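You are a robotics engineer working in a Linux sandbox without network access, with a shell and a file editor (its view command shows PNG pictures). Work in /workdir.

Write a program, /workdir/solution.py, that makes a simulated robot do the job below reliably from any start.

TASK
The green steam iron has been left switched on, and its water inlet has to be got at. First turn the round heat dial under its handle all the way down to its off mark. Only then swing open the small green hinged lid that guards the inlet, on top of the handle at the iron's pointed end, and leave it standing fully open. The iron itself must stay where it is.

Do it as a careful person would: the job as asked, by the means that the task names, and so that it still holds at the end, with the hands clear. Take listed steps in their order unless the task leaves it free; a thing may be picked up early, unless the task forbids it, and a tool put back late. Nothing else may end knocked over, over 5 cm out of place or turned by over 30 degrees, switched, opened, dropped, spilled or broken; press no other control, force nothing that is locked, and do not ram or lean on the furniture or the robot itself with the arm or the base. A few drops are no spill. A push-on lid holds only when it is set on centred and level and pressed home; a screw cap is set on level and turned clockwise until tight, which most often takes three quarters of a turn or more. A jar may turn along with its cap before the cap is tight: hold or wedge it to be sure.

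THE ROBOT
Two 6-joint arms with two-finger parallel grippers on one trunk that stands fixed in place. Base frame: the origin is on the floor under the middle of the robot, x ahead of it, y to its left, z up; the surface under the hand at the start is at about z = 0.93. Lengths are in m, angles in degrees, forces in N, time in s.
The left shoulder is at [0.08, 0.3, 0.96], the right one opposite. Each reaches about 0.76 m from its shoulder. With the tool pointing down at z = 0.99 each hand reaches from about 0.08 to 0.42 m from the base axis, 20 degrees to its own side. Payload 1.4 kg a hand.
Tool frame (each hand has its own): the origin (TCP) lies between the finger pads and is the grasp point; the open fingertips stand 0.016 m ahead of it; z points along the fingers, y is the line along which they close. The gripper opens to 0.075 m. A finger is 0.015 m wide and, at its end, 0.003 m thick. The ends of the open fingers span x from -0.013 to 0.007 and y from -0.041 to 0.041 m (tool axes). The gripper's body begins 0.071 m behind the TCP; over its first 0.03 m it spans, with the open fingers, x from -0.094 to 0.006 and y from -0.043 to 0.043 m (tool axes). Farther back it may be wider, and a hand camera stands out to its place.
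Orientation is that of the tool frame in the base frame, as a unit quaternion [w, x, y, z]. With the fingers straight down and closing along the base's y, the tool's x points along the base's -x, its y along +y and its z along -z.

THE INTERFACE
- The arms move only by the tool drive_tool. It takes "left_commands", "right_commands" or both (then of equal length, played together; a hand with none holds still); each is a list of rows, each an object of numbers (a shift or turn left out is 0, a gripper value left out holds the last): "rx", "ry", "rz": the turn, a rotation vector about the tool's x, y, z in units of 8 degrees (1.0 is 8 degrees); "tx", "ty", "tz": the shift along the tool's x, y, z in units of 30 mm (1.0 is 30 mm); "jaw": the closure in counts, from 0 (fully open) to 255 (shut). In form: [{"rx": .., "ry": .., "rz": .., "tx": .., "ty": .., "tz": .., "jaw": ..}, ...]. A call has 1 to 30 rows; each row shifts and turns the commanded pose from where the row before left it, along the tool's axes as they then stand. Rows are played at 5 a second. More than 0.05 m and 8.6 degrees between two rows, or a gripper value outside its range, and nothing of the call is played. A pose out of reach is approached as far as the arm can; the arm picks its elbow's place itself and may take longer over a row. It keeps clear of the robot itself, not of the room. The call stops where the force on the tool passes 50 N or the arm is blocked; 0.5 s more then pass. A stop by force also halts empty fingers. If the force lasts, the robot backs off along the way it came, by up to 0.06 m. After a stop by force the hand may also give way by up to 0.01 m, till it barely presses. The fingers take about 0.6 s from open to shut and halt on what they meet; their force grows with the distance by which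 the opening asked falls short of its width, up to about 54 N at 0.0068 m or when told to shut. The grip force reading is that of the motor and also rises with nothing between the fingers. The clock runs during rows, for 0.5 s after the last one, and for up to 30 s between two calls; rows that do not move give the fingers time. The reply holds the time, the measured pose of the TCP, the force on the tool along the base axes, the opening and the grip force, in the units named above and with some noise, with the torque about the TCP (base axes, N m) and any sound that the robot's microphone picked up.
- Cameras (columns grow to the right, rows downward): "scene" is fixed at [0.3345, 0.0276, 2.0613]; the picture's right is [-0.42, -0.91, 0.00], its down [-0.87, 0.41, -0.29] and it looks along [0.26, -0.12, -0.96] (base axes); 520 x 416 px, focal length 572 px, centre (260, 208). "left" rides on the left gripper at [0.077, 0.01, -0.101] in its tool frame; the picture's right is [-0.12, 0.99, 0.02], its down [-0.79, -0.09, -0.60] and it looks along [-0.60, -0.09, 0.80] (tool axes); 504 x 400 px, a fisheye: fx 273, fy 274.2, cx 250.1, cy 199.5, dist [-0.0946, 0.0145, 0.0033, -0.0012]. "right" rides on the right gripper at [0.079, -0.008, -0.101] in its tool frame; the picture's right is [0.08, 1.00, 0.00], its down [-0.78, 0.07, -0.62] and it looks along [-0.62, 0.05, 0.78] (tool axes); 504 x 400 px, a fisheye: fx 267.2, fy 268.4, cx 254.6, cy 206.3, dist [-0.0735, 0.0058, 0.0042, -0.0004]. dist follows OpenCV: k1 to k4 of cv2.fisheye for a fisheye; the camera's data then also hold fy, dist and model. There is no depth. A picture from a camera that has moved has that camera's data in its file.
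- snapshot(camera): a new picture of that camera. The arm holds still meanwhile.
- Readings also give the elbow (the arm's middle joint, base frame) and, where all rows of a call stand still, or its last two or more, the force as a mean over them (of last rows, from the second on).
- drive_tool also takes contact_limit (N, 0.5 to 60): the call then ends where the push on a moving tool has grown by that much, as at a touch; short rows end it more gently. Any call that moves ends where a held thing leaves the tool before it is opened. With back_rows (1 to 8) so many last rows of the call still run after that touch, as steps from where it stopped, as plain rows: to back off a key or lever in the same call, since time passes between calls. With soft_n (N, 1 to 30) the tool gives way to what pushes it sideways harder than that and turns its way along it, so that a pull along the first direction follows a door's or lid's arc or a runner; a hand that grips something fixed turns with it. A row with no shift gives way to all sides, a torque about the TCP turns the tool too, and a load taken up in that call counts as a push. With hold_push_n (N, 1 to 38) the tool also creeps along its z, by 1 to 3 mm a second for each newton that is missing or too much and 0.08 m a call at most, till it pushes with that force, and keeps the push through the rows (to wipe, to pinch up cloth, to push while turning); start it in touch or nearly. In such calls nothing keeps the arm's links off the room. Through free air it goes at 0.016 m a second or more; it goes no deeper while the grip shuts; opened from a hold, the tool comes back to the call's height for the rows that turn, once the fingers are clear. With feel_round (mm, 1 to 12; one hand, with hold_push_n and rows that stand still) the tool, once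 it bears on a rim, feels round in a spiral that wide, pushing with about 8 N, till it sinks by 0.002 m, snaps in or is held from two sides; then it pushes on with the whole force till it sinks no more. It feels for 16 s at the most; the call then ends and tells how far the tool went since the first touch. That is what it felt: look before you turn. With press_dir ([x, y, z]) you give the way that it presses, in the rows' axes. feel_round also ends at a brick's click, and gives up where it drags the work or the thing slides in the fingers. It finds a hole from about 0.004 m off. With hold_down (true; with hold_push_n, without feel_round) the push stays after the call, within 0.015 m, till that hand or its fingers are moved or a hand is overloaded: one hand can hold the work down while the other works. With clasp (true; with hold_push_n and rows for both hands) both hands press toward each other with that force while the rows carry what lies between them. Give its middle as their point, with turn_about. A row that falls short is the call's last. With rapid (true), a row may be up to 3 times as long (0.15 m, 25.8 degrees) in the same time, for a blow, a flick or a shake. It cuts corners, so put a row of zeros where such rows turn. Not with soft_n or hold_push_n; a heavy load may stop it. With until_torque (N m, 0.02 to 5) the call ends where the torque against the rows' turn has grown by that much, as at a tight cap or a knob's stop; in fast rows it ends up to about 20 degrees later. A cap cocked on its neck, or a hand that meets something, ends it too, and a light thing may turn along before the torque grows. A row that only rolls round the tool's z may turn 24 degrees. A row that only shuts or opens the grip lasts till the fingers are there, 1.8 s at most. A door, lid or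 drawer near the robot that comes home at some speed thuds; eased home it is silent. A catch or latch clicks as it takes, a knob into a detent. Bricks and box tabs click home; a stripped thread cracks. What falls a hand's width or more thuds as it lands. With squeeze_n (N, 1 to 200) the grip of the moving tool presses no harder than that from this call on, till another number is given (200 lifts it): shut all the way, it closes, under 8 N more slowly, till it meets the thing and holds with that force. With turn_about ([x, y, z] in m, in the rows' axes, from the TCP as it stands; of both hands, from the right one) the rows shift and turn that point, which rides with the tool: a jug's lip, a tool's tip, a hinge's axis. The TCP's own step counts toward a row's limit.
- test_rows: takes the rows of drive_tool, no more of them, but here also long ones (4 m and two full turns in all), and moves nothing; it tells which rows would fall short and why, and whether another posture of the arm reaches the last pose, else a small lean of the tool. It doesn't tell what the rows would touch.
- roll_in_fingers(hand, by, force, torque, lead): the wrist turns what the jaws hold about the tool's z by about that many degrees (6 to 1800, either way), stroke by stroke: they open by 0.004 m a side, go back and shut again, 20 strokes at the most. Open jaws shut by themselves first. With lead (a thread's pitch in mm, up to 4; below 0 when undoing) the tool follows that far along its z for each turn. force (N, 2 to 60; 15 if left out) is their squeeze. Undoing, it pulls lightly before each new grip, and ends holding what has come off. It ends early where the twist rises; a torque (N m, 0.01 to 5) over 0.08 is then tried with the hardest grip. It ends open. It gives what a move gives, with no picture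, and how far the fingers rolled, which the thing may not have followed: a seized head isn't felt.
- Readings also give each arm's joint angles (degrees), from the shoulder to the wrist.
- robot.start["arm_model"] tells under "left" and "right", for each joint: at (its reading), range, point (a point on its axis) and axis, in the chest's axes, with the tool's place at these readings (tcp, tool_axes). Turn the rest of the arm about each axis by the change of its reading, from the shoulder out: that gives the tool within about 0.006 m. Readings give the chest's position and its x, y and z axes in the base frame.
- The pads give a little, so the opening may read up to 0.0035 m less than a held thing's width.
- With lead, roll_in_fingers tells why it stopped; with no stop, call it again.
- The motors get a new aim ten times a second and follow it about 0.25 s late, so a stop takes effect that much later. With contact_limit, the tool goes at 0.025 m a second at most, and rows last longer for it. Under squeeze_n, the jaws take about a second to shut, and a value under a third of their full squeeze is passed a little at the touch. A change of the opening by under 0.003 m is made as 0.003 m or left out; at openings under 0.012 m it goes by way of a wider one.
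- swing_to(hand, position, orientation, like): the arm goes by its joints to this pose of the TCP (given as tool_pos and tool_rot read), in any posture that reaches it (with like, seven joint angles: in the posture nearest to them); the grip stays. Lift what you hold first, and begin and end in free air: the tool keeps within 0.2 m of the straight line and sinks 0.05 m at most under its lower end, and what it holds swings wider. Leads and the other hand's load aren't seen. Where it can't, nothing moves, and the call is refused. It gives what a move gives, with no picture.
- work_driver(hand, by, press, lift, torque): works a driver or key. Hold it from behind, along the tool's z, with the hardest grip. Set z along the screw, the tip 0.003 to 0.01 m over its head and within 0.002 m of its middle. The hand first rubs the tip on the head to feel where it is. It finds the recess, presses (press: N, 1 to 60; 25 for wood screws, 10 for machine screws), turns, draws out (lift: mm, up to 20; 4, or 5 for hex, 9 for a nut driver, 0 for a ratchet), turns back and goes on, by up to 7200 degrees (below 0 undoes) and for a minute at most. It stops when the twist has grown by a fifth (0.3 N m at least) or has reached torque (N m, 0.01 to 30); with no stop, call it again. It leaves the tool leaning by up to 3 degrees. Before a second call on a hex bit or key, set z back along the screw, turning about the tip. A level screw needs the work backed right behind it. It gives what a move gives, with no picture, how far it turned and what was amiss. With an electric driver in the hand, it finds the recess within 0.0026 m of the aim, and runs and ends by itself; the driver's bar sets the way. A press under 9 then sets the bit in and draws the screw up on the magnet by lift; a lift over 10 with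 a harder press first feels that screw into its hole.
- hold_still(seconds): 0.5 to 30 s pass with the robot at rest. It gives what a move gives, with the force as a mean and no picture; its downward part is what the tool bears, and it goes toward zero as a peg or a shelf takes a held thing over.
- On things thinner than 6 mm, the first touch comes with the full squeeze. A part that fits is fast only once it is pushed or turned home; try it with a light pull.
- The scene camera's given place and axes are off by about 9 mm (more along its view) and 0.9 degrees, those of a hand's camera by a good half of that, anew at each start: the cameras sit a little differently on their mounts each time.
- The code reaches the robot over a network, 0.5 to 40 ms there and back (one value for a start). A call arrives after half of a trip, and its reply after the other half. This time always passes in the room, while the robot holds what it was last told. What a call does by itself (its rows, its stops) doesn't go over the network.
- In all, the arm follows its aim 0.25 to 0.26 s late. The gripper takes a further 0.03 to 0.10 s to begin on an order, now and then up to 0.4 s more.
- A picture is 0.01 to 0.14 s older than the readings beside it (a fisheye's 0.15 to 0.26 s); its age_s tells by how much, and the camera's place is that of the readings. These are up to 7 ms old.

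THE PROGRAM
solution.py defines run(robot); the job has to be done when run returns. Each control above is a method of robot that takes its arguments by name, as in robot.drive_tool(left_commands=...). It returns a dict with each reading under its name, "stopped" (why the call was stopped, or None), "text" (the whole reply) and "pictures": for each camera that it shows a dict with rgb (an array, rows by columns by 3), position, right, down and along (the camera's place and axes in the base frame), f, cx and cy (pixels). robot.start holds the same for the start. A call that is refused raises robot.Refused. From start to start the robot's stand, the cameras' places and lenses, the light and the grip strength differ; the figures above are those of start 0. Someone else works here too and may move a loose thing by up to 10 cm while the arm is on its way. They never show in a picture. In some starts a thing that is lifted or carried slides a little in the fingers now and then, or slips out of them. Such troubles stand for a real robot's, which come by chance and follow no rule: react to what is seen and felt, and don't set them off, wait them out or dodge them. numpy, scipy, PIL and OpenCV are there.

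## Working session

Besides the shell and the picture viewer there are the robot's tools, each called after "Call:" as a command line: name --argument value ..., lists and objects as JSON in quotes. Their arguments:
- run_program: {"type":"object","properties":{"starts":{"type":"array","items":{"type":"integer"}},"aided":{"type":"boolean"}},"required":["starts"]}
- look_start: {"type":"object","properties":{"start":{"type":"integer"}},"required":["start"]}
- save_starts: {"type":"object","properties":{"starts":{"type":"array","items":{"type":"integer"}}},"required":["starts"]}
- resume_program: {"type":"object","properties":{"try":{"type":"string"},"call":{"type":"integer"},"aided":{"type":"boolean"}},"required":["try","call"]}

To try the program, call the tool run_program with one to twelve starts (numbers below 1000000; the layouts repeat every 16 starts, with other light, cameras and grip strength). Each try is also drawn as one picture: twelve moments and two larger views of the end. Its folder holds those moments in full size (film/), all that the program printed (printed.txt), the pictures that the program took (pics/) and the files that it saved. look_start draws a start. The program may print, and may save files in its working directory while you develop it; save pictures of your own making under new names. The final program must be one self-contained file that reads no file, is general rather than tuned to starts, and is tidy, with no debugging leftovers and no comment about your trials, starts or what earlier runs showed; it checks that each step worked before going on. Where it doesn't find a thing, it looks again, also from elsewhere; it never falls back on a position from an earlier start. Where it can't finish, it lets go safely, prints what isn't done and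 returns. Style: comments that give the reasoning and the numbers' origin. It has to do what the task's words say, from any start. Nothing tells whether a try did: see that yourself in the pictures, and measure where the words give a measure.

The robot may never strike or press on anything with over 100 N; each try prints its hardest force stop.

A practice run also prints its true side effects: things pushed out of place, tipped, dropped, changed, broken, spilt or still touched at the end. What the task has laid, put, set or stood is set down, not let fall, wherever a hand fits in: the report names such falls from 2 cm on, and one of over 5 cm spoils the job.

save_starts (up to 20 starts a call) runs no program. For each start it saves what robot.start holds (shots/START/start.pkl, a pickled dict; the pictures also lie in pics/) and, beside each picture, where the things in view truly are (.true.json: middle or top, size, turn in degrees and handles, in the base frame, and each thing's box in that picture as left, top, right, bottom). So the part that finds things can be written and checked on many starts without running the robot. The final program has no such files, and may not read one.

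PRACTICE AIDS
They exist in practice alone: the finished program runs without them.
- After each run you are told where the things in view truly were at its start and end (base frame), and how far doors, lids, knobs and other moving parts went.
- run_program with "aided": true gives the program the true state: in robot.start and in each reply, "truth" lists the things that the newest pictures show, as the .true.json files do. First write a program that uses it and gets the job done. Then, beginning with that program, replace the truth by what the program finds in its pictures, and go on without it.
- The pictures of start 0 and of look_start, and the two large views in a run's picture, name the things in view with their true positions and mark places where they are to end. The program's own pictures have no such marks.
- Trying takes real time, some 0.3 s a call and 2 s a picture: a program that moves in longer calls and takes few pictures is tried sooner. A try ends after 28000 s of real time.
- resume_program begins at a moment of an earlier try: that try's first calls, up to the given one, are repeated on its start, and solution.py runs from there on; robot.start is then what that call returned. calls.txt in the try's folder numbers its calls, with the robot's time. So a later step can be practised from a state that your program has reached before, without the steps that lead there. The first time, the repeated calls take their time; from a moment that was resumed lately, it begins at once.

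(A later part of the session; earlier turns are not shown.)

```bash
cd /workdir && sed -n 298,490p solution.py | grep -v '^$' | awk '/^def dial_scores/{skip=1} /^def lid_scores/{skip=0} !skip'
```

```text
# ---------------------------------------------------------------------------
# The iron and the fingers, as measured in close pictures from many sides
# ---------------------------------------------------------------------------
# The iron's frame: origin under the dial's middle, x towards the pointed end, z up.
# Sizes are mm on an iron 315 mm long; the size of the one at hand is measured in the run.
# A part is its squareness (2 is round) and its cross sections: middle (x, z), half axis
# within the iron's middle plane (x, z) and half width.
SEAM_Z = -52.2      # where the green body ends above the sole
BODY = 2.95, [(x, SEAM_Z, 0, height, width) for x, height, width in (
    (-137.7, 33.9, 66.9), (-120, 41.5, 71), (-100, 46.1, 71.1), (-40, 51.9, 65.6), (20, 51.4, 59.2),
    (60, 50.6, 53.3), (100, 49.4, 42.3), (130, 41, 26.9), (155, 23.3, 13.1), (174, 4.3, 2.5))]
HANDLE = 3.05, [(-95.1, 46.9, 0.9, 17.5, 19.6), (-49.6, 51.9, 0.2, 15, 18.1), (-6.1, 52.6, 5.9, 15.2, 18.5),
                (41.3, 43.8, -0.2, 15.7, 22.9), (72.2, 37.3, 0.8, 19.3, 21.6), (104.1, 24, 6.8, 16, 22.2),
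                (129.1, 2.5, 7.7, 12, 21.1), (145.8, -24.2, 7, 9.6, 15.9), (167.5, -45.8, 1.5, 1.9, 6.5)]
REAR_POST = 5, [(-104.3, -25, 29.9, 0, 32.6), (-104.1, -4.9, 28.2, 0, 32.3), (-108.1, 11, 21.4, 0, 27.6),
                (-102.9, 45, 21.6, 0, 28.4), (-106.4, 62, 15.6, 0, 28.4), (-112.1, 67.6, 9.2, 0, 23.8)]
FRONT_POST = 3, [(91.6, -10, 44.5, 0, 20.6), (91.1, 16, 27.7, 0, 20.7), (81.1, 25.3, 26.9, 0, 18.2)]
STEAM_BUTTON = 2.4, [(40, 62.8, 10.6, -1.5, 11.9), (40.3, 66.7, 10.3, -1, 11.2)]
SPRAY_BUTTON = 2, [(68.8, 57, 7.4, -1.9, 7.7), (70.4, 61.8, 5.6, -1.8, 5.6)]
DIAL_TOP, DIAL_RADIUS = 4.8, 34.0
DIAL = 2, [(0, -1, 34.8, 0, 34.8), (0, DIAL_TOP, DIAL_RADIUS, 0, DIAL_RADIUS)]
# Two radial ribs stand on the dial. At the off stop they point these ways (degrees
# anticlockwise from x); more heat turns them anticlockwise, by up to DIAL_RANGE.
RIBS_AT_OFF, DIAL_RANGE = np.array([30, 150]), 270
RIB_FROM, RIB_TO, RIB_HALF_WIDTH, RIB_TOP = 21, 33, 2.8, 7.8
# The lid is given from its hinge, as it lies when it is 15 degrees ajar.
HINGE = np.array([89.7, 0, 51.3])
LID = 4, [(0, -0.5, 1.2, 2.7, 12.8), (14.9, -2.5, 0.4, 1.9, 14.2), (32.7, -8.4, 0.5, 2.1, 13.9),
          (41.6, -12.4, 0.7, 1.7, 6.5)]
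LID_AS_GIVEN, LID_RANGE = 15, 85
# A finger's cross sections in the tool frame (mm): z, x from and to, y from and to.
FINGER = [(16, -3.5, 1.5, 0, 2), (12, -10.6, 6.3, 0, 1.8), (-13.7, -33.8, 6.3, 1, 6.3),
          (-53, -57.6, 6.3, 1.9, 22.6), (-66, -60, 6.3, 2.7, 23.5)]
def rings(part, around, count):
    squareness, sections = part[0], np.array(part[1], float)
    way = np.r_[0, np.cumsum(np.linalg.norm(np.diff(sections[:, :2], axis=0), axis=1))]
    x, z, dx, dz, width = PchipInterpolator(way, sections)(np.linspace(0, way[-1], count)).T[:, :, None]
    angle = np.linspace(0, 2 * np.pi, around, endpoint=False)
    radius = (abs(np.cos(angle)) ** squareness + abs(np.sin(angle)) ** squareness) ** (-1 / squareness)
    a, b = radius * np.cos(angle), radius * np.sin(angle)
    return np.stack([x + dx * a, width * b, z + dz * a], -1)
def lid_frame(opening):
    """The lid's pose on the iron (mm) when it is open by so many degrees."""
    return pose(HINGE, (0, (LID_AS_GIVEN - opening) * DEG, 0))
def iron_shape(opening=LID_AS_GIVEN, fine=2):
    """The whole iron; its part 0 is the lid."""
    body = rings(BODY, 24 * fine, 30 * fine)
    body[..., 2] = np.maximum(body[..., 2], SEAM_Z)
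    return Shape([(DARK, apply(lid_frame(opening), rings(LID, 10 * fine, 10 * fine))), (DARK, body),
                  (BEIGE, rings(HANDLE, 12 * fine, 30 * fine)), (DARK, rings(REAR_POST, 14 * fine, 12 * fine)),
                  (DARK, rings(FRONT_POST, 12 * fine, 5 * fine)), (BEIGE, rings(DIAL, 32 * fine, 2)),
                  (AMBER, rings(STEAM_BUTTON, 12 * fine, 2)), (DARK, rings(SPRAY_BUTTON, 8 * fine, 2))])
def finger_shape(opening):
    z = np.r_[np.arange(16, 12, -1), np.arange(12, -67, -1.5)]
    table = np.array(FINGER, float)[::-1].T
    x0, x1, y0, y1 = (np.interp(z, table[0], column) for column in table[1:])
    finger = np.stack([np.c_[x1, y0, z], np.c_[x1, y1, z], np.c_[x0, y1, z], np.c_[x0, y0, z]], 1)
    finger[..., 1] += opening / 2 / MM
    return Shape([(DARK, finger), (DARK, finger * [1, -1, 1])])
def hide_gripper(view, tool, opening=None):
    """Mark the gripper's body as unusable in a hand picture, and the fingers too if their
    opening is given. `tool` is the tool frame in the camera's."""
    hidden = np.zeros_like(view.usable)
    block = [(x, y, z) for x in (8, -90) for y in np.linspace(-48, 48, 5) for z in (-62, -130)]
    cv2.fillConvexPoly(hidden, cv2.convexHull(np.int32(view.pixels(apply(tool, np.array(block) * MM)))), 1)
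    if opening is not None:
        fingers = finger_shape(opening)
        for quad in np.int32(view.pixels(apply(tool, fingers.corners)))[fingers.faces]:
            cv2.fillConvexPoly(hidden, quad, 1)
    view.usable[cv2.dilate(hidden, np.ones((11, 11))) > 0] = 0
WORK_HEIGHTS = np.arange(0.72, 1.1, 0.05)      # from a low table to a high counter
def green_patches(view):
    """Pixels at which the iron may be, the likeliest first."""
    # Under any colour cast the iron is darker than the picture's median, hardly yellower, and
    # greener by about 9 Lab units.
    lab = cv2.GaussianBlur(view.lab, (0, 0), 1.2) - np.median(view.lab[view.usable > 0], axis=0)
    green = (lab[..., 0] < 5) * (abs(lab[..., 2] + 4) < 10) * np.clip((-lab[..., 1] - 2) / 7, 0, 1)
    # Laid out at table height, a cell to a centimetre, an iron-sized patch of that counts and a
    # whole floor of it does not. Nor does the robot's dark trunk, or what is far beyond its reach.
    x, y = np.mgrid[-100:101, -130:131] / 100
    pixels = view.pixels(apply(inverse(view.frame), np.dstack([x, y, 0 * x + WORK_HEIGHTS.mean()])))
    green = view.sample(np.float32(green), pixels)
    patch = cv2.GaussianBlur(green, (0, 0), 5) - 1.3 * cv2.GaussianBlur(green, (0, 0), 16)
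    from_trunk = np.hypot(x, np.maximum(abs(y) - 0.3, 0))
    patch[(view.sample(view.usable, pixels) == 0) | (from_trunk < 0.25) | (from_trunk > 1)] = -2
    for _ in range(4):
        _, best, _, (column, row) = cv2.minMaxLoc(patch)
        if best > -2:
            yield pixels[row, column]
        cv2.circle(patch, (column, row), 12, -2.0, -1)
def spot_iron(view):
    """Find the iron in a picture from afar. Returns None, or its pose in the camera's frame if it
    were of the model's size: one picture cannot tell size from distance."""
    rough, fine, to_camera = iron_shape(fine=1), iron_shape(), inverse(view.frame)
    # On the iron at least three quarters of the outline lie on edges, elsewhere about half at best.
    best, found = 0.62, None
    for spot in green_patches(view):
        ray = view.frame[:3, :3] @ view.ray(spot)
        places = [view.frame[:3, 3] + ray * (z - view.frame[2, 3]) / ray[2] for z in WORK_HEIGHTS]
        guesses = [to_camera @ pose(place, (0, 0, heading * DEG))
                   for place in places for heading in range(0, 360, 10)]
        reach = 0.11 * view.focal[0] / np.linalg.norm(np.mean(places, 0) - view.frame[:3, 3])
        for _, placed in search(view, rough, guesses, reach)[:4]:
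            for _ in range(2):      # it stands level: take out the tilt that the fit adds
                share, placed, _ = fit([(view, fine)], placed, (0.05, 0.03), (6, 4, 3, 2.5))
                placed = to_camera @ levelled(view.frame @ placed)
            if share > best:
                best, found = share, placed
    return found
def heading_of(frame):
    return np.arctan2(frame[1, 0], frame[0, 0])
def levelled(frame):
    return pose(frame[:3, 3], (0, 0, heading_of(frame)))
def resized(placed, size):
    """The pose of an iron of another size that looks the same from the camera."""
    out = placed.copy()
    out[:3, 3] *= size
    return out
def lid_scores(view, placed, openings):
    """For each opening of the lid: the share of its outline that lies on edges."""
    lid, scores = Shape([(DARK, rings(LID, 20, 20))]), []
    for opening in openings:
        outline = lid.outline(view, placed @ resized(lid_frame(opening), MM))
        if len(outline) < 10:
            scores.append(0)
            continue
        offset, weight = view.nearest_edges(outline, 3)
        scores.append(np.mean(weight * np.exp(-(offset / 1.5) ** 2)))
    return np.array(scores)
# ---------------------------------------------------------------------------
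# An arm
# ---------------------------------------------------------------------------
JOINTS = [0, 1, 3, 4, 5, 6]     # the readings list seven joints; the third is a dummy
# Friction leaves each joint this far short of its command, whichever way it last moved
# (medians of command against reading over many free moves).
```

Call:
run_program --starts '[3000,3001,3002,3003,3004,3005,3006,3007,3008,3009,3010,3011]'

```text
start 3000: the program ran to its end; ended at 122 s after 101 calls; force stops 0; side effects: none; picture: runs/051_start3000/film.png
truly, at the start (base frame, m): iron heat dial middle [0.697, -0.048, 0.966], turned to 90.0 degrees (shut 0.0, open 270.0); iron filler lid middle [0.685, -0.154, 1.01], turned to 15.0 degrees (shut 0.0, open 85.0)
truly, at the end (base frame, m): iron heat dial middle [0.697, -0.048, 0.966], turned to 0.0 degrees (shut 0.0, open 270.0); iron filler lid middle [0.686, -0.146, 1.032], turned to 85.0 degrees (shut 0.0, open 85.0)
truly, parts that move: iron heat dial turns from 0 (shut) to 270 (open) degrees: 90 at the start, -0 to 90.3 on the way, 0 at the end; iron filler lid turns from 0 (shut) to 85 (open) degrees: 15 at the start, 14.8 to 85 on the way, 85 at the end; iron steam button slides from 0 (shut) to 5 (open) mm: -0 at the start, -0 to -0 on the way, -0 at the end; iron spray button slides from 0 (shut) to 5 (open) mm: -0 at the start, -0 to -0 on the way, -0 at the end
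The dial is off and the lid stands fully open.

start 3001: the program ran to its end; ended at 141 s after 114 calls; force stops 0; side effects: none; picture: runs/051_start3001/film.png
truly, at the start (base frame, m): iron heat dial middle [0.722, 0.036, 0.886], turned to 90.0 degrees (shut 0.0, open 270.0); iron filler lid middle [0.719, -0.062, 0.926], turned to 15.0 degrees (shut 0.0, open 85.0); measuring jug middle [0.548, -0.244, 0.896], turned 61.0 degrees; mobile phone middle [0.548, 0.602, 0.832], turned -125.0 degrees; steam iron middle [0.722, 0.02, 0.886], turned -92.0 degrees; iron cord middle [0.838, 0.286, 0.865]; iron steam button middle [0.721, 0.001, 0.943], slid to -0.0 (shut 0.0, open 0.004)
truly, at the end (base frame, m): iron heat dial middle [0.723, 0.035, 0.886], turned to 0.0 degrees (shut 0.0, open 270.0); iron filler lid middle [0.719, -0.055, 0.946], turned to 85.0 degrees (shut 0.0, open 85.0); measuring jug middle [0.548, -0.244, 0.896], turned 61.0 degrees; mobile phone middle [0.548, 0.602, 0.832], turned -125.0 degrees
truly, parts that move: iron heat dial turns from 0 (shut) to 270 (open) degrees: 90 at the start, -0 to 90 on the way, 0 at the end; iron filler lid turns from 0 (shut) to 85 (open) degrees: 15 at the start, 14.8 to 85 on the way, 85 at the end; iron steam button slides from 0 (shut) to 4 (open) mm: -0 at the start, -0 to -0 on the way, -0 at the end; iron spray button slides from 0 (shut) to 4 (open) mm: -0 at the start, -0 to -0 on the way, -0 at the end
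The dial is off and the lid stands fully open.

start 3002: the program ran to its end; ended at 119 s after 105 calls; force stops 0; side effects: none; picture: runs/051_start3002/film.png
truly, at the start (base frame, m): iron heat dial middle [0.718, -0.054, 0.912], turned to 90.0 degrees (shut 0.0, open 270.0); iron filler lid middle [0.708, -0.153, 0.953], turned to 15.0 degrees (shut 0.0, open 85.0); measuring jug middle [0.521, -0.308, 0.922], turned 132.0 degrees; mobile phone middle [0.61, 0.605, 0.856], turned -104.0 degrees
truly, at the end (base frame, m): iron heat dial middle [0.718, -0.054, 0.912], turned to 0.0 degrees (shut 0.0, open 270.0); iron filler lid middle [0.709, -0.146, 0.973], turned to 85.0 degrees (shut 0.0, open 85.0); measuring jug middle [0.521, -0.308, 0.922], turned 132.0 degrees; mobile phone middle [0.61, 0.605, 0.856], turned -104.0 degrees
truly, parts that move: iron heat dial turns from 0 (shut) to 270 (open) degrees: 90 at the start, -0 to 90 on the way, 0 at the end; iron filler lid turns from 0 (shut) to 85 (open) degrees: 15 at the start, 14.8 to 85 on the way, 85 at the end; iron steam button slides from 0 (shut) to 4 (open) mm: -0 at the start, -0 to -0 on the way, -0 at the end; iron spray button slides from 0 (shut) to 4 (open) mm: -0 at the start, -0 to -0 on the way, -0 at the end
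The dial is off and the lid stands fully open.

start 3003: the program ran to its end; ended at 128 s after 102 calls; force stops 0; side effects: none; picture: runs/051_start3003/film.png
truly, at the start (base frame, m): iron heat dial middle [0.7, 0.047, 0.996], turned to 90.0 degrees (shut 0.0, open 270.0); iron filler lid middle [0.703, -0.062, 1.041], turned to 15.0 degrees (shut 0.0, open 85.0); measuring jug middle [0.521, -0.344, 1.008], turned 60.0 degrees
truly, at the end (base frame, m): iron heat dial middle [0.701, 0.047, 0.996], turned to 0.0 degrees (shut 0.0, open 270.0); iron filler lid middle [0.703, -0.054, 1.064], turned to 85.0 degrees (shut 0.0, open 85.0); measuring jug middle [0.521, -0.344, 1.008], turned 60.0 degrees
truly, parts that move: iron heat dial turns from 0 (shut) to 270 (open) degrees: 90 at the start, -0 to 90 on the way, 0 at the end; iron filler lid turns from 0 (shut) to 85 (open) degrees: 15 at the start, 14.8 to 85 on the way, 85 at the end; iron steam button slides from 0 (shut) to 5 (open) mm: -0 at the start, -0 to -0 on the way, -0 at the end; iron spray button slides from 0 (shut) to 5 (open) mm: -0 at the start, -0 to -0 on the way, -0 at the end
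The dial is off and the lid stands fully open.

start 3004: the program ran to its end; ended at 108 s after 92 calls; force stops 0; side effects: none; picture: runs/051_start3004/film.png
truly, at the start (base frame, m): iron heat dial middle [0.66, 0.024, 0.904], turned to 90.0 degrees (shut 0.0, open 270.0); iron filler lid middle [0.661, -0.076, 0.946], turned to 15.0 degrees (shut 0.0, open 85.0); mobile phone middle [0.452, 0.593, 0.849], turned -31.0 degrees; iron spray button middle [0.661, -0.039, 0.957], slid to -0.0 (shut 0.0, open 0.004); steam iron middle [0.66, 0.007, 0.905], turned -90.0 degrees; iron steam button middle [0.661, -0.012, 0.962], slid to -0.0 (shut 0.0, open 0.004); flap pocket middle [0.812, -0.327, 0.849], its own corners [[0.712, -0.164, 0.846], [0.622, -0.304, 0.846], [0.874, -0.481, 0.848], [0.978, -0.319, 0.849]], 100% lying open; iron cord middle [0.828, 0.341, 0.858]; lining piece middle [0.821, 0.415, 0.846], its own corners [[0.667, 0.522, 0.846], [0.688, 0.294, 0.845], [0.964, 0.317, 0.848], [0.945, 0.54, 0.845]], 96% lying open
truly, at the end (base frame, m): iron heat dial middle [0.661, 0.023, 0.904], turned to 0.0 degrees (shut 0.0, open 270.0); iron filler lid middle [0.661, -0.069, 0.966], turned to 85.0 degrees (shut 0.0, open 85.0); mobile phone middle [0.452, 0.593, 0.849], turned -31.0 degrees; steam iron middle [0.66, 0.007, 0.905], turned -90.0 degrees; iron spray button middle [0.661, -0.039, 0.957], slid to -0.0 (shut 0.0, open 0.004); iron steam button middle [0.661, -0.012, 0.962], slid to -0.0 (shut 0.0, open 0.004); iron cord middle [0.828, 0.341, 0.858]; lining piece middle [0.821, 0.415, 0.846], its own corners [[0.667, 0.522, 0.846], [0.688, 0.294, 0.845], [0.964, 0.317, 0.848], [0.945, 0.54, 0.845]],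 96% lying open
truly, parts that move: iron heat dial turns from 0 (shut) to 270 (open) degrees: 90 at the start, -0 to 90 on the way, 0 at the end; iron filler lid turns from 0 (shut) to 85 (open) degrees: 15 at the start, 14.8 to 85 on the way, 85 at the end; iron spray button slides from 0 (shut) to 4 (open) mm: -0 at the start, -0 to -0 on the way, -0 at the end; iron steam button slides from 0 (shut) to 4 (open) mm: -0 at the start, -0 to -0 on the way, -0 at the end
The dial is off and the lid stands fully open.

start 3005: the program ran to its end; ended at 114 s after 90 calls; force stops 0; side effects: none; picture: runs/051_start3005/film.png
truly, at the start (base frame, m): iron heat dial middle [0.701, 0.035, 0.989], turned to 90.0 degrees (shut 0.0, open 270.0); iron filler lid middle [0.71, -0.073, 1.033], turned to 15.0 degrees (shut 0.0, open 85.0); measuring jug middle [0.545, -0.277, 1.0], turned -88.0 degrees; mobile phone middle [0.456, 0.711, 0.928], turned -88.0 degrees; wallet middle [0.388, 0.838, 0.934], turned -92.0 degrees
truly, at the end (base frame, m): iron heat dial middle [0.702, 0.034, 0.989], turned to 0.0 degrees (shut 0.0, open 270.0); iron filler lid middle [0.709, -0.065, 1.055], turned to 85.0 degrees (shut 0.0, open 85.0); mobile phone middle [0.456, 0.711, 0.928], turned -88.0 degrees; measuring jug middle [0.545, -0.277, 1.0], turned -88.0 degrees; wallet middle [0.388, 0.838, 0.934], turned -92.0 degrees
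truly, parts that move: iron heat dial turns from 0 (shut) to 270 (open) degrees: 90 at the start, -0 to 90.5 on the way, 0 at the end; iron filler lid turns from 0 (shut) to 85 (open) degrees: 15 at the start, 14.8 to 85 on the way, 85 at the end; iron steam button slides from 0 (shut) to 5 (open) mm: -0 at the start, -0 to -0 on the way, -0 at the end; iron spray button slides from 0 (shut) to 5 (open) mm: -0 at the start, -0 to -0 on the way, -0 at the end
The dial is off and the lid stands fully open.

start 3006: the program ran to its end; ended at 122 s after 98 calls; force stops 0; side effects: none; picture: runs/051_start3006/film.png
truly, at the start (base frame, m): iron heat dial middle [0.675, 0.034, 0.976], turned to 90.0 degrees (shut 0.0, open 270.0); iron filler lid middle [0.676, -0.074, 1.02], turned to 15.0 degrees (shut 0.0, open 85.0); measuring jug middle [0.498, -0.396, 0.987], turned -176.0 degrees; mobile phone middle [0.454, 0.699, 0.916], turned -91.0 degrees
truly, at the end (base frame, m): iron heat dial middle [0.675, 0.033, 0.976], turned to 0.0 degrees (shut 0.0, open 270.0); iron filler lid middle [0.676, -0.066, 1.042], turned to 85.0 degrees (shut 0.0, open 85.0); measuring jug middle [0.498, -0.396, 0.987], turned -176.0 degrees; mobile phone middle [0.454, 0.699, 0.916], turned -91.0 degrees
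truly, parts that move: iron heat dial turns from 0 (shut) to 270 (open) degrees: 90 at the start, -0 to 91.8 on the way, 0 at the end; iron filler lid turns from 0 (shut) to 85 (open) degrees: 15 at the start, 14.8 to 85 on the way, 85 at the end; iron steam button slides from 0 (shut) to 5 (open) mm: -0 at the start, -0 to -0 on the way, -0 at the end; iron spray button slides from 0 (shut) to 5 (open) mm: -0 at the start, -0 to -0 on the way, -0 at the end
The dial is off and the lid stands fully open.

start 3007: the program ran to its end; ended at 117 s after 92 calls; force stops 0; side effects: none; picture: runs/051_start3007/film.png
truly, at the start (base frame, m): iron heat dial middle [0.689, 0.023, 1.007], turned to 90.0 degrees (shut 0.0, open 270.0); iron filler lid middle [0.695, -0.086, 1.052], turned to 15.0 degrees (shut 0.0, open 85.0); measuring jug middle [0.515, -0.351, 1.019], turned 2.0 degrees; mobile phone middle [0.425, 0.687, 0.946], turned -75.0 degrees
truly, at the end (base frame, m): iron heat dial middle [0.689, 0.023, 1.007], turned to 0.0 degrees (shut 0.0, open 270.0); iron filler lid middle [0.695, -0.078, 1.075], turned to 85.0 degrees (shut 0.0, open 85.0); measuring jug middle [0.515, -0.351, 1.019], turned 2.0 degrees; mobile phone middle [0.425, 0.687, 0.946], turned -75.0 degrees
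truly, parts that move: iron heat dial turns from 0 (shut) to 270 (open) degrees: 90 at the start, -0 to 90 on the way, 0 at the end; iron filler lid turns from 0 (shut) to 85 (open) degrees: 15 at the start, 14.8 to 85 on the way, 85 at the end; iron steam button slides from 0 (shut) to 5 (open) mm: -0 at the start, -0 to -0 on the way, -0 at the end; iron spray button slides from 0 (shut) to 5 (open) mm: -0 at the start, -0 to -0 on the way, -0 at the end
The dial is off and the lid stands fully open.

start 3008: the program ran to its end; ended at 109 s after 93 calls; force stops 0; side effects: none; picture: runs/051_start3008/film.png
truly, at the start (base frame, m): iron heat dial middle [0.679, -0.029, 0.996], turned to 90.0 degrees (shut 0.0, open 270.0); iron filler lid middle [0.668, -0.138, 1.041], turned to 15.0 degrees (shut 0.0, open 85.0); measuring jug middle [0.442, -0.413, 1.007], turned -46.0 degrees; iron spray button middle [0.672, -0.098, 1.054], slid to -0.0 (shut 0.0, open 0.005); iron steam button middle [0.675, -0.069, 1.06], slid to -0.0 (shut 0.0, open 0.005); steam iron middle [0.677, -0.047, 0.996], turned -96.0 degrees; mobile phone middle [0.562, 0.667, 0.935], turned -82.0 degrees
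truly, at the end (base frame, m): iron heat dial middle [0.679, -0.03, 0.996], turned to 0.0 degrees (shut 0.0, open 270.0); iron filler lid middle [0.669, -0.13, 1.064], turned to 85.0 degrees (shut 0.0, open 85.0); measuring jug middle [0.442, -0.413, 1.007], turned -46.0 degrees; mobile phone middle [0.562, 0.667, 0.935], turned -82.0 degrees; iron spray button middle [0.672, -0.098, 1.054], slid to -0.0 (shut 0.0, open 0.005); iron steam button middle [0.675, -0.069, 1.06], slid to -0.0 (shut 0.0, open 0.005)
truly, parts that move: iron heat dial turns from 0 (shut) to 270 (open) degrees: 90 at the start, -0 to 90 on the way, 0 at the end; iron filler lid turns from 0 (shut) to 85 (open) degrees: 15 at the start, 14.8 to 85 on the way, 85 at the end; iron spray button slides from 0 (shut) to 5 (open) mm: -0 at the start, -0 to -0 on the way, -0 at the end; iron steam button slides from 0 (shut) to 5 (open) mm: -0 at the start, -0 to -0 on the way, -0 at the end
The dial is off and the lid stands fully open.

start 3009: the program ran to its end; ended at 110 s after 92 calls; force stops 0; side effects: none; picture: runs/051_start3009/film.png
truly, at the start (base frame, m): iron heat dial middle [0.682, 0.048, 0.913], turned to 90.0 degrees (shut 0.0, open 270.0); iron filler lid middle [0.67, -0.052, 0.954], turned to 15.0 degrees (shut 0.0, open 85.0); steam iron middle [0.68, 0.031, 0.913], turned -96.0 degrees; flap pocket middle [0.791, -0.321, 0.857], its own corners [[0.711, -0.146, 0.854], [0.604, -0.274, 0.854], [0.834, -0.482, 0.856], [0.957, -0.333, 0.857]], 100% lying open; iron spray button middle [0.675, -0.015, 0.965], slid to -0.0 (shut 0.0, open 0.004); iron steam button middle [0.678, 0.012, 0.971], slid to -0.0 (shut 0.0, open 0.004);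 mobile phone middle [0.571, 0.675, 0.857], turned -68.0 degrees
truly, at the end (base frame, m): iron heat dial middle [0.682, 0.047, 0.913], turned to 0.0 degrees (shut 0.0, open 270.0); iron filler lid middle [0.671, -0.045, 0.975], turned to 85.0 degrees (shut 0.0, open 85.0); steam iron middle [0.68, 0.031, 0.913], turned -96.0 degrees; iron steam button middle [0.678, 0.012, 0.971], slid to -0.0 (shut 0.0, open 0.004); mobile phone middle [0.571, 0.675, 0.857], turned -68.0 degrees; iron spray button middle [0.675, -0.015, 0.965], slid to -0.0 (shut 0.0, open 0.004)
truly, parts that move: iron heat dial turns from 0 (shut) to 270 (open) degrees: 90 at the start, -0 to 90.2 on the way, 0 at the end; iron filler lid turns from 0 (shut) to 85 (open) degrees: 15 at the start, 14.8 to 85 on the way, 85 at the end; iron spray button slides from 0 (shut) to 4 (open) mm: -0 at the start, -0 to -0 on the way, -0 at the end; iron steam button slides from 0 (shut) to 4 (open) mm: -0 at the start, -0 to -0 on the way, -0 at the end
The dial is off and the lid stands fully open.

start 3010: the program ran to its end; ended at 124 s after 111 calls; force stops 0; side effects: none; picture: runs/051_start3010/film.png
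truly, at the start (base frame, m): iron heat dial middle [0.715, -0.021, 0.971], turned to 90.0 degrees (shut 0.0, open 270.0); iron filler lid middle [0.712, -0.127, 1.015], turned to 15.0 degrees (shut 0.0, open 85.0); measuring jug middle [0.515, -0.431, 0.982], turned 137.0 degrees; mobile phone middle [0.474, 0.621, 0.912], turned -88.0 degrees
truly, at the end (base frame, m): iron heat dial middle [0.715, -0.021, 0.971], turned to 0.0 degrees (shut 0.0, open 270.0); iron filler lid middle [0.713, -0.12, 1.037], turned to 85.0 degrees (shut 0.0, open 85.0); mobile phone middle [0.474, 0.621, 0.912], turned -88.0 degrees; measuring jug middle [0.515, -0.431, 0.982], turned 137.0 degrees
truly, parts that move: iron heat dial turns from 0 (shut) to 270 (open) degrees: 90 at the start, -0 to 90 on the way, 0 at the end; iron filler lid turns from 0 (shut) to 85 (open) degrees: 15 at the start, 14.8 to 85 on the way, 85 at the end; iron steam button slides from 0 (shut) to 5 (open) mm: -0 at the start, -0 to -0 on the way, -0 at the end; iron spray button slides from 0 (shut) to 5 (open) mm: -0 at the start, -0 to -0 on the way, -0 at the end
The dial is off and the lid stands fully open.

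start 3011: the program ran to its end; ended at 120 s after 100 calls; force stops 0; side effects: none; picture: runs/051_start3011/film.png
truly, at the start (base frame, m): iron heat dial middle [0.682, -0.014, 0.965], turned to 90.0 degrees (shut 0.0, open 270.0); iron filler lid middle [0.679, -0.12, 1.009], turned to 15.0 degrees (shut 0.0, open 85.0); measuring jug middle [0.468, -0.415, 0.976], turned 32.0 degrees
truly, at the end (base frame, m): iron heat dial middle [0.683, -0.014, 0.965], turned to 0.0 degrees (shut 0.0, open 270.0); iron filler lid middle [0.679, -0.112, 1.031], turned to 85.0 degrees (shut 0.0, open 85.0); measuring jug middle [0.468, -0.415, 0.976], turned 32.0 degrees
truly, parts that move: iron heat dial turns from 0 (shut) to 270 (open) degrees: 90 at the start, -0 to 90.5 on the way, 0 at the end; iron filler lid turns from 0 (shut) to 85 (open) degrees: 15 at the start, 14.8 to 85 on the way, 85 at the end; iron steam button slides from 0 (shut) to 5 (open) mm: -0 at the start, -0 to -0 on the way, -0 at the end; iron spray button slides from 0 (shut) to 5 (open) mm: -0 at the start, -0 to -0 on the way, -0 at the end
The dial is off and the lid stands fully open.
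```

Call:
run_program --starts '[3012,3013,3014,3015,3017,3026,3028,3029,3030,3031,3033,3047]'

```text
start 3012: the program ran to its end; ended at 140 s after 127 calls; force stops 0; side effects: none; picture: runs/052_start3012/film.png
truly, at the start (base frame, m): iron heat dial middle [0.652, 0.044, 0.879], turned to 90.0 degrees (shut 0.0, open 270.0); iron filler lid middle [0.656, -0.053, 0.92], turned to 15.0 degrees (shut 0.0, open 85.0); measuring jug middle [0.497, -0.381, 0.89], turned 75.0 degrees; mobile phone middle [0.418, 0.604, 0.825], turned -59.0 degrees; steam iron middle [0.653, 0.028, 0.88], turned -88.0 degrees; iron cord middle [0.778, 0.29, 0.856]; iron steam button middle [0.653, 0.009, 0.936], slid to -0.0 (shut 0.0, open 0.004); iron spray button middle [0.654, -0.017, 0.931], slid to -0.0 (shut 0.0, open 0.004); lining piece middle [0.797, 0.43, 0.822], its own corners [[0.645, 0.53, 0.822], [0.672, 0.308, 0.822], [0.94, 0.339, 0.824], [0.915, 0.555, 0.822]], 96% lying open
truly, at the end (base frame, m): iron heat dial middle [0.653, 0.044, 0.879], turned to 0.0 degrees (shut 0.0, open 270.0); iron filler lid middle [0.656, -0.046, 0.94], turned to 85.0 degrees (shut 0.0, open 85.0); measuring jug middle [0.497, -0.381, 0.89], turned 75.0 degrees; mobile phone middle [0.418, 0.604, 0.825], turned -59.0 degrees; steam iron middle [0.653, 0.028, 0.88], turned -88.0 degrees; iron cord middle [0.78, 0.291, 0.856]; iron steam button middle [0.654, 0.009, 0.936], slid to -0.0 (shut 0.0, open 0.004); iron spray button middle [0.655, -0.017, 0.931], slid to -0.0 (shut 0.0, open 0.004); lining piece middle [0.797, 0.43, 0.822], its own corners [[0.646, 0.529, 0.822], [0.673, 0.309, 0.822], [0.939, 0.339, 0.826], [0.913, 0.555, 0.823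]], 96% lying open
truly, parts that move: iron heat dial turns from 0 (shut) to 270 (open) degrees: 90 at the start, -0 to 90 on the way, 0 at the end; iron filler lid turns from 0 (shut) to 85 (open) degrees: 15 at the start, 14.7 to 85 on the way, 85 at the end; iron steam button slides from 0 (shut) to 4 (open) mm: -0 at the start, -0 to -0 on the way, -0 at the end; iron spray button slides from 0 (shut) to 4 (open) mm: -0 at the start, -0 to -0 on the way, -0 at the end
The dial is off and the lid stands fully open.

start 3013: the program ran to its end; ended at 174 s after 161 calls; force stops 0; side effects: none; picture: runs/052_start3013/film.png
truly, at the start (base frame, m): iron heat dial middle [0.7, 0.062, 0.893], turned to 90.0 degrees (shut 0.0, open 270.0); iron filler lid middle [0.707, -0.036, 0.934], turned to 15.0 degrees (shut 0.0, open 85.0); measuring jug middle [0.53, -0.356, 0.903], turned 21.0 degrees; steam iron middle [0.701, 0.046, 0.893], turned -86.0 degrees; mobile phone middle [0.46, 0.695, 0.838], turned -82.0 degrees; iron steam button middle [0.703, 0.027, 0.95], slid to -0.0 (shut 0.0, open 0.004); iron cord middle [0.821, 0.306, 0.868]; iron spray button middle [0.705, 0.0, 0.945], slid to -0.0 (shut 0.0, open 0.004)
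truly, at the end (base frame, m): iron heat dial middle [0.701, 0.062, 0.893], turned to 0.0 degrees (shut 0.0, open 270.0); iron filler lid middle [0.707, -0.029, 0.954], turned to 85.0 degrees (shut 0.0, open 85.0); measuring jug middle [0.53, -0.356, 0.903], turned 21.0 degrees; steam iron middle [0.701, 0.046, 0.893], turned -86.0 degrees; mobile phone middle [0.46, 0.695, 0.838], turned -82.0 degrees; iron steam button middle [0.703, 0.027, 0.95], slid to -0.0 (shut 0.0, open 0.004); iron cord middle [0.819, 0.307, 0.87]; iron spray button middle [0.705, 0.001, 0.945], slid to -0.0 (shut 0.0, open 0.004)
truly, parts that move: iron heat dial turns from 0 (shut) to 270 (open) degrees: 90 at the start, -0 to 90 on the way, 0 at the end; iron filler lid turns from 0 (shut) to 85 (open) degrees: 15 at the start, 14.6 to 85 on the way, 85 at the end; iron steam button slides from 0 (shut) to 4 (open) mm: -0 at the start, -0 to -0 on the way, -0 at the end; iron spray button slides from 0 (shut) to 4 (open) mm: -0 at the start, -0 to -0 on the way, -0 at the end
The dial is off and the lid stands fully open.

start 3014: the program ran to its end; ended at 119 s after 91 calls; force stops 0; side effects: none; picture: runs/052_start3014/film.png
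truly, at the start (base frame, m): iron heat dial middle [0.677, -0.048, 0.987], turned to 90.0 degrees (shut 0.0, open 270.0); iron filler lid middle [0.673, -0.156, 1.031], turned to 15.0 degrees (shut 0.0, open 85.0); measuring jug middle [0.457, -0.495, 0.998], turned 163.0 degrees; mobile phone middle [0.495, 0.59, 0.927], turned -132.0 degrees
truly, at the end (base frame, m): iron heat dial middle [0.677, -0.049, 0.987], turned to 0.0 degrees (shut 0.0, open 270.0); iron filler lid middle [0.673, -0.148, 1.054], turned to 85.0 degrees (shut 0.0, open 85.0); mobile phone middle [0.495, 0.59, 0.927], turned -132.0 degrees; measuring jug middle [0.457, -0.495, 0.998], turned 163.0 degrees
truly, parts that move: iron heat dial turns from 0 (shut) to 270 (open) degrees: 90 at the start, -0 to 90.3 on the way, 0 at the end; iron filler lid turns from 0 (shut) to 85 (open) degrees: 15 at the start, 14.8 to 85 on the way, 85 at the end; iron steam button slides from 0 (shut) to 5 (open) mm: -0 at the start, -0 to -0 on the way, -0 at the end; iron spray button slides from 0 (shut) to 5 (open) mm: -0 at the start, -0 to -0 on the way, -0 at the end
The dial is off and the lid stands fully open.

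start 3015: the program ran to its end; ended at 134 s after 115 calls; force stops 0; side effects: none; picture: runs/052_start3015/film.png
truly, at the start (base frame, m): iron heat dial middle [0.202, -0.835, 1.012], turned to 90.0 degrees (shut 0.0, open 270.0); iron filler lid middle [0.092, -0.841, 1.058], turned to 15.0 degrees (shut 0.0, open 85.0)
truly, at the end (base frame, m): iron heat dial middle [0.201, -0.835, 1.012], turned to 0.0 degrees (shut 0.0, open 270.0); iron filler lid middle [0.1, -0.841, 1.08], turned to 85.0 degrees (shut 0.0, open 85.0)
truly, parts that move: iron heat dial turns from 0 (shut) to 270 (open) degrees: 90 at the start, -0 to 90 on the way, 0 at the end; iron filler lid turns from 0 (shut) to 85 (open) degrees: 15 at the start, 14.7 to 85 on the way, 85 at the end; iron steam button slides from 0 (shut) to 5 (open) mm: -0 at the start, -0 to -0 on the way, -0 at the end; iron spray button slides from 0 (shut) to 5 (open) mm: -0 at the start, -0 to -0 on the way, -0 at the end
The dial is off and the lid stands fully open.

start 3017: the program ran to its end; ended at 179 s after 139 calls; force stops 0; side effects: none; picture: runs/052_start3017/film.png
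truly, at the start (base frame, m): iron heat dial middle [0.722, 0.036, 0.886], turned to 90.0 degrees (shut 0.0, open 270.0); iron filler lid middle [0.719, -0.062, 0.926], turned to 15.0 degrees (shut 0.0, open 85.0); measuring jug middle [0.548, -0.244, 0.896], turned 61.0 degrees; mobile phone middle [0.548, 0.602, 0.832], turned -125.0 degrees; steam iron middle [0.722, 0.02, 0.886], turned -92.0 degrees; iron cord middle [0.838, 0.286, 0.865]; iron steam button middle [0.721, 0.001, 0.943], slid to -0.0 (shut 0.0, open 0.004)
truly, at the end (base frame, m): iron heat dial middle [0.723, 0.035, 0.886], turned to 0.0 degrees (shut 0.0, open 270.0); iron filler lid middle [0.719, -0.055, 0.946], turned to 85.0 degrees (shut 0.0, open 85.0); measuring jug middle [0.548, -0.244, 0.896], turned 61.0 degrees; mobile phone middle [0.548, 0.602, 0.832], turned -125.0 degrees
truly, parts that move: iron heat dial turns from 0 (shut) to 270 (open) degrees: 90 at the start, -0 to 90 on the way, 0 at the end; iron filler lid turns from 0 (shut) to 85 (open) degrees: 15 at the start, 14.7 to 85 on the way, 85 at the end; iron steam button slides from 0 (shut) to 4 (open) mm: -0 at the start, -0 to -0 on the way, -0 at the end; iron spray button slides from 0 (shut) to 4 (open) mm: -0 at the start, -0 to -0 on the way, -0 at the end
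The dial is off and the lid stands fully open.

start 3026: the program ran to its end; ended at 117 s after 97 calls; force stops 0; side effects: none; picture: runs/052_start3026/film.png
truly, at the start (base frame, m): iron heat dial middle [0.715, -0.021, 0.971], turned to 90.0 degrees (shut 0.0, open 270.0); iron filler lid middle [0.712, -0.127, 1.015], turned to 15.0 degrees (shut 0.0, open 85.0); measuring jug middle [0.515, -0.431, 0.982], turned 137.0 degrees; mobile phone middle [0.474, 0.621, 0.912], turned -88.0 degrees
truly, at the end (base frame, m): iron heat dial middle [0.715, -0.021, 0.971], turned to 0.0 degrees (shut 0.0, open 270.0); iron filler lid middle [0.713, -0.12, 1.037], turned to 85.0 degrees (shut 0.0, open 85.0); mobile phone middle [0.474, 0.621, 0.912], turned -88.0 degrees; measuring jug middle [0.515, -0.431, 0.982], turned 137.0 degrees
truly, parts that move: iron heat dial turns from 0 (shut) to 270 (open) degrees: 90 at the start, -0 to 90 on the way, 0 at the end; iron filler lid turns from 0 (shut) to 85 (open) degrees: 15 at the start, 14.8 to 85 on the way, 85 at the end; iron steam button slides from 0 (shut) to 5 (open) mm: -0 at the start, -0 to -0 on the way, -0 at the end; iron spray button slides from 0 (shut) to 5 (open) mm: -0 at the start, -0 to -0 on the way, -0 at the end
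The dial is off and the lid stands fully open.

start 3028: the program ran to its end; ended at 117 s after 97 calls; force stops 0; side effects: none; picture: runs/052_start3028/film.png
truly, at the start (base frame, m): iron heat dial middle [0.652, 0.044, 0.879], turned to 90.0 degrees (shut 0.0, open 270.0); iron filler lid middle [0.656, -0.053, 0.92], turned to 15.0 degrees (shut 0.0, open 85.0); measuring jug middle [0.497, -0.381, 0.89], turned 75.0 degrees; mobile phone middle [0.418, 0.604, 0.825], turned -59.0 degrees; steam iron middle [0.653, 0.028, 0.88], turned -88.0 degrees; iron cord middle [0.778, 0.29, 0.856]; iron steam button middle [0.653, 0.009, 0.936], slid to -0.0 (shut 0.0, open 0.004); iron spray button middle [0.654, -0.017, 0.931], slid to -0.0 (shut 0.0, open 0.004); lining piece middle [0.797, 0.43, 0.822], its own corners [[0.645, 0.53, 0.822], [0.672, 0.308, 0.822], [0.94, 0.339, 0.824], [0.915, 0.555, 0.822]], 96% lying open
truly, at the end (base frame, m): iron heat dial middle [0.653, 0.044, 0.879], turned to 0.0 degrees (shut 0.0, open 270.0); iron filler lid middle [0.656, -0.046, 0.94], turned to 85.0 degrees (shut 0.0, open 85.0); measuring jug middle [0.497, -0.381, 0.89], turned 75.0 degrees; mobile phone middle [0.418, 0.604, 0.825], turned -59.0 degrees; steam iron middle [0.653, 0.028, 0.88], turned -88.0 degrees; iron cord middle [0.78, 0.29, 0.856]; iron steam button middle [0.654, 0.009, 0.936], slid to -0.0 (shut 0.0, open 0.004); iron spray button middle [0.654, -0.017, 0.931], slid to -0.0 (shut 0.0, open 0.004); lining piece middle [0.797, 0.43, 0.822], its own corners [[0.645, 0.53, 0.822], [0.672, 0.308, 0.822], [0.94, 0.339, 0.824], [0.915, 0.555, 0.822]], 96% lying open
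truly, parts that move: iron heat dial turns from 0 (shut) to 270 (open) degrees: 90 at the start, -0 to 90 on the way, 0 at the end; iron filler lid turns from 0 (shut) to 85 (open) degrees: 15 at the start, 14.8 to 85 on the way, 85 at the end; iron steam button slides from 0 (shut) to 4 (open) mm: -0 at the start, -0 to -0 on the way, -0 at the end; iron spray button slides from 0 (shut) to 4 (open) mm: -0 at the start, -0 to -0 on the way, -0 at the end
The dial is off and the lid stands fully open.

start 3029: the program ran to its end; ended at 119 s after 100 calls; force stops 0; side effects: none; picture: runs/052_start3029/film.png
truly, at the start (base frame, m): iron heat dial middle [0.7, 0.062, 0.893], turned to 90.0 degrees (shut 0.0, open 270.0); iron filler lid middle [0.707, -0.036, 0.934], turned to 15.0 degrees (shut 0.0, open 85.0); measuring jug middle [0.53, -0.356, 0.903], turned 21.0 degrees; steam iron middle [0.701, 0.046, 0.893], turned -86.0 degrees; mobile phone middle [0.46, 0.695, 0.838], turned -82.0 degrees; iron steam button middle [0.703, 0.027, 0.95], slid to -0.0 (shut 0.0, open 0.004); iron cord middle [0.821, 0.306, 0.868]; iron spray button middle [0.705, 0.0, 0.945], slid to -0.0 (shut 0.0, open 0.004)
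truly, at the end (base frame, m): iron heat dial middle [0.7, 0.062, 0.893], turned to 0.0 degrees (shut 0.0, open 270.0); iron filler lid middle [0.707, -0.029, 0.954], turned to 85.0 degrees (shut 0.0, open 85.0); measuring jug middle [0.53, -0.356, 0.903], turned 21.0 degrees; steam iron middle [0.701, 0.046, 0.893], turned -86.0 degrees; mobile phone middle [0.46, 0.695, 0.838], turned -82.0 degrees; iron steam button middle [0.703, 0.027, 0.95], slid to -0.0 (shut 0.0, open 0.004); iron cord middle [0.819, 0.31, 0.869]; iron spray button middle [0.705, 0.0, 0.945], slid to -0.0 (shut 0.0, open 0.004)
truly, parts that move: iron heat dial turns from 0 (shut) to 270 (open) degrees: 90 at the start, -0 to 90 on the way, 0 at the end; iron filler lid turns from 0 (shut) to 85 (open) degrees: 15 at the start, 14.8 to 85 on the way, 85 at the end; iron steam button slides from 0 (shut) to 4 (open) mm: -0 at the start, -0 to -0 on the way, -0 at the end; iron spray button slides from 0 (shut) to 4 (open) mm: -0 at the start, -0 to -0 on the way, -0 at the end
The dial is off and the lid stands fully open.

start 3030: the program ran to its end; ended at 138 s after 119 calls; force stops 0; side effects: none; picture: runs/052_start3030/film.png
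truly, at the start (base frame, m): iron heat dial middle [0.677, -0.048, 0.987], turned to 90.0 degrees (shut 0.0, open 270.0); iron filler lid middle [0.673, -0.156, 1.031], turned to 15.0 degrees (shut 0.0, open 85.0); measuring jug middle [0.457, -0.495, 0.998], turned 163.0 degrees; mobile phone middle [0.495, 0.59, 0.927], turned -132.0 degrees
truly, at the end (base frame, m): iron heat dial middle [0.677, -0.049, 0.987], turned to 0.0 degrees (shut 0.0, open 270.0); iron filler lid middle [0.673, -0.148, 1.054], turned to 85.0 degrees (shut 0.0, open 85.0); mobile phone middle [0.495, 0.59, 0.927], turned -132.0 degrees; measuring jug middle [0.457, -0.495, 0.998], turned 163.0 degrees
truly, parts that move: iron heat dial turns from 0 (shut) to 270 (open) degrees: 90 at the start, -0 to 90 on the way, 0 at the end; iron filler lid turns from 0 (shut) to 85 (open) degrees: 15 at the start, 14.8 to 85 on the way, 85 at the end; iron steam button slides from 0 (shut) to 5 (open) mm: -0 at the start, -0 to -0 on the way, -0 at the end; iron spray button slides from 0 (shut) to 5 (open) mm: -0 at the start, -0 to -0 on the way, -0 at the end
The dial is off and the lid stands fully open.

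start 3031: the program ran to its end; ended at 113 s after 93 calls; force stops 0; side effects: none; picture: runs/052_start3031/film.png
truly, at the start (base frame, m): iron heat dial middle [0.202, -0.835, 1.012], turned to 90.0 degrees (shut 0.0, open 270.0); iron filler lid middle [0.092, -0.841, 1.058], turned to 15.0 degrees (shut 0.0, open 85.0)
truly, at the end (base frame, m): iron heat dial middle [0.201, -0.835, 1.012], turned to 0.0 degrees (shut 0.0, open 270.0); iron filler lid middle [0.099, -0.841, 1.08], turned to 85.0 degrees (shut 0.0, open 85.0)
truly, parts that move: iron heat dial turns from 0 (shut) to 270 (open) degrees: 90 at the start, -0 to 90 on the way, 0 at the end; iron filler lid turns from 0 (shut) to 85 (open) degrees: 15 at the start, 14.8 to 85 on the way, 85 at the end; iron steam button slides from 0 (shut) to 5 (open) mm: -0 at the start, -0 to -0 on the way, -0 at the end; iron spray button slides from 0 (shut) to 5 (open) mm: -0 at the start, -0 to -0 on the way, -0 at the end
The dial is off and the lid stands fully open.

start 3033: the program ran to its end; ended at 143 s after 112 calls; force stops 0; side effects: none; picture: runs/052_start3033/film.png
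truly, at the start (base frame, m): iron heat dial middle [0.722, 0.036, 0.886], turned to 90.0 degrees (shut 0.0, open 270.0); iron filler lid middle [0.719, -0.062, 0.926], turned to 15.0 degrees (shut 0.0, open 85.0); measuring jug middle [0.548, -0.244, 0.896], turned 61.0 degrees; mobile phone middle [0.548, 0.602, 0.832], turned -125.0 degrees; steam iron middle [0.722, 0.02, 0.886], turned -92.0 degrees; iron cord middle [0.838, 0.286, 0.865]; iron steam button middle [0.721, 0.001, 0.943], slid to -0.0 (shut 0.0, open 0.004)
truly, at the end (base frame, m): iron heat dial middle [0.723, 0.035, 0.886], turned to 0.0 degrees (shut 0.0, open 270.0); iron filler lid middle [0.72, -0.055, 0.946], turned to 85.0 degrees (shut 0.0, open 85.0); measuring jug middle [0.548, -0.244, 0.896], turned 61.0 degrees; mobile phone middle [0.548, 0.602, 0.832], turned -125.0 degrees
truly, parts that move: iron heat dial turns from 0 (shut) to 270 (open) degrees: 90 at the start, -0 to 90 on the way, 0 at the end; iron filler lid turns from 0 (shut) to 85 (open) degrees: 15 at the start, 14.8 to 85 on the way, 85 at the end; iron steam button slides from 0 (shut) to 4 (open) mm: -0 at the start, -0 to -0 on the way, -0 at the end; iron spray button slides from 0 (shut) to 4 (open) mm: -0 at the start, -0 to -0 on the way, -0 at the end
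The dial is off and the lid stands fully open.

start 3047: the program ran to its end; ended at 116 s after 97 calls; force stops 0; side effects: none; picture: runs/052_start3047/film.png
truly, at the start (base frame, m): iron heat dial middle [0.202, -0.835, 1.012], turned to 90.0 degrees (shut 0.0, open 270.0); iron filler lid middle [0.092, -0.841, 1.058], turned to 15.0 degrees (shut 0.0, open 85.0)
truly, at the end (base frame, m): iron heat dial middle [0.201, -0.835, 1.012], turned to 0.0 degrees (shut 0.0, open 270.0); iron filler lid middle [0.099, -0.841, 1.08], turned to 85.0 degrees (shut 0.0, open 85.0)
truly, parts that move: iron heat dial turns from 0 (shut) to 270 (open) degrees: 90 at the start, -0 to 90 on the way, 0 at the end; iron filler lid turns from 0 (shut) to 85 (open) degrees: 15 at the start, 14.8 to 85 on the way, 85 at the end; iron steam button slides from 0 (shut) to 5 (open) mm: -0 at the start, -0 to -0 on the way, -0 at the end; iron spray button slides from 0 (shut) to 5 (open) mm: -0 at the start, -0 to -0 on the way, -0 at the end
The dial is off and the lid stands fully open.
```

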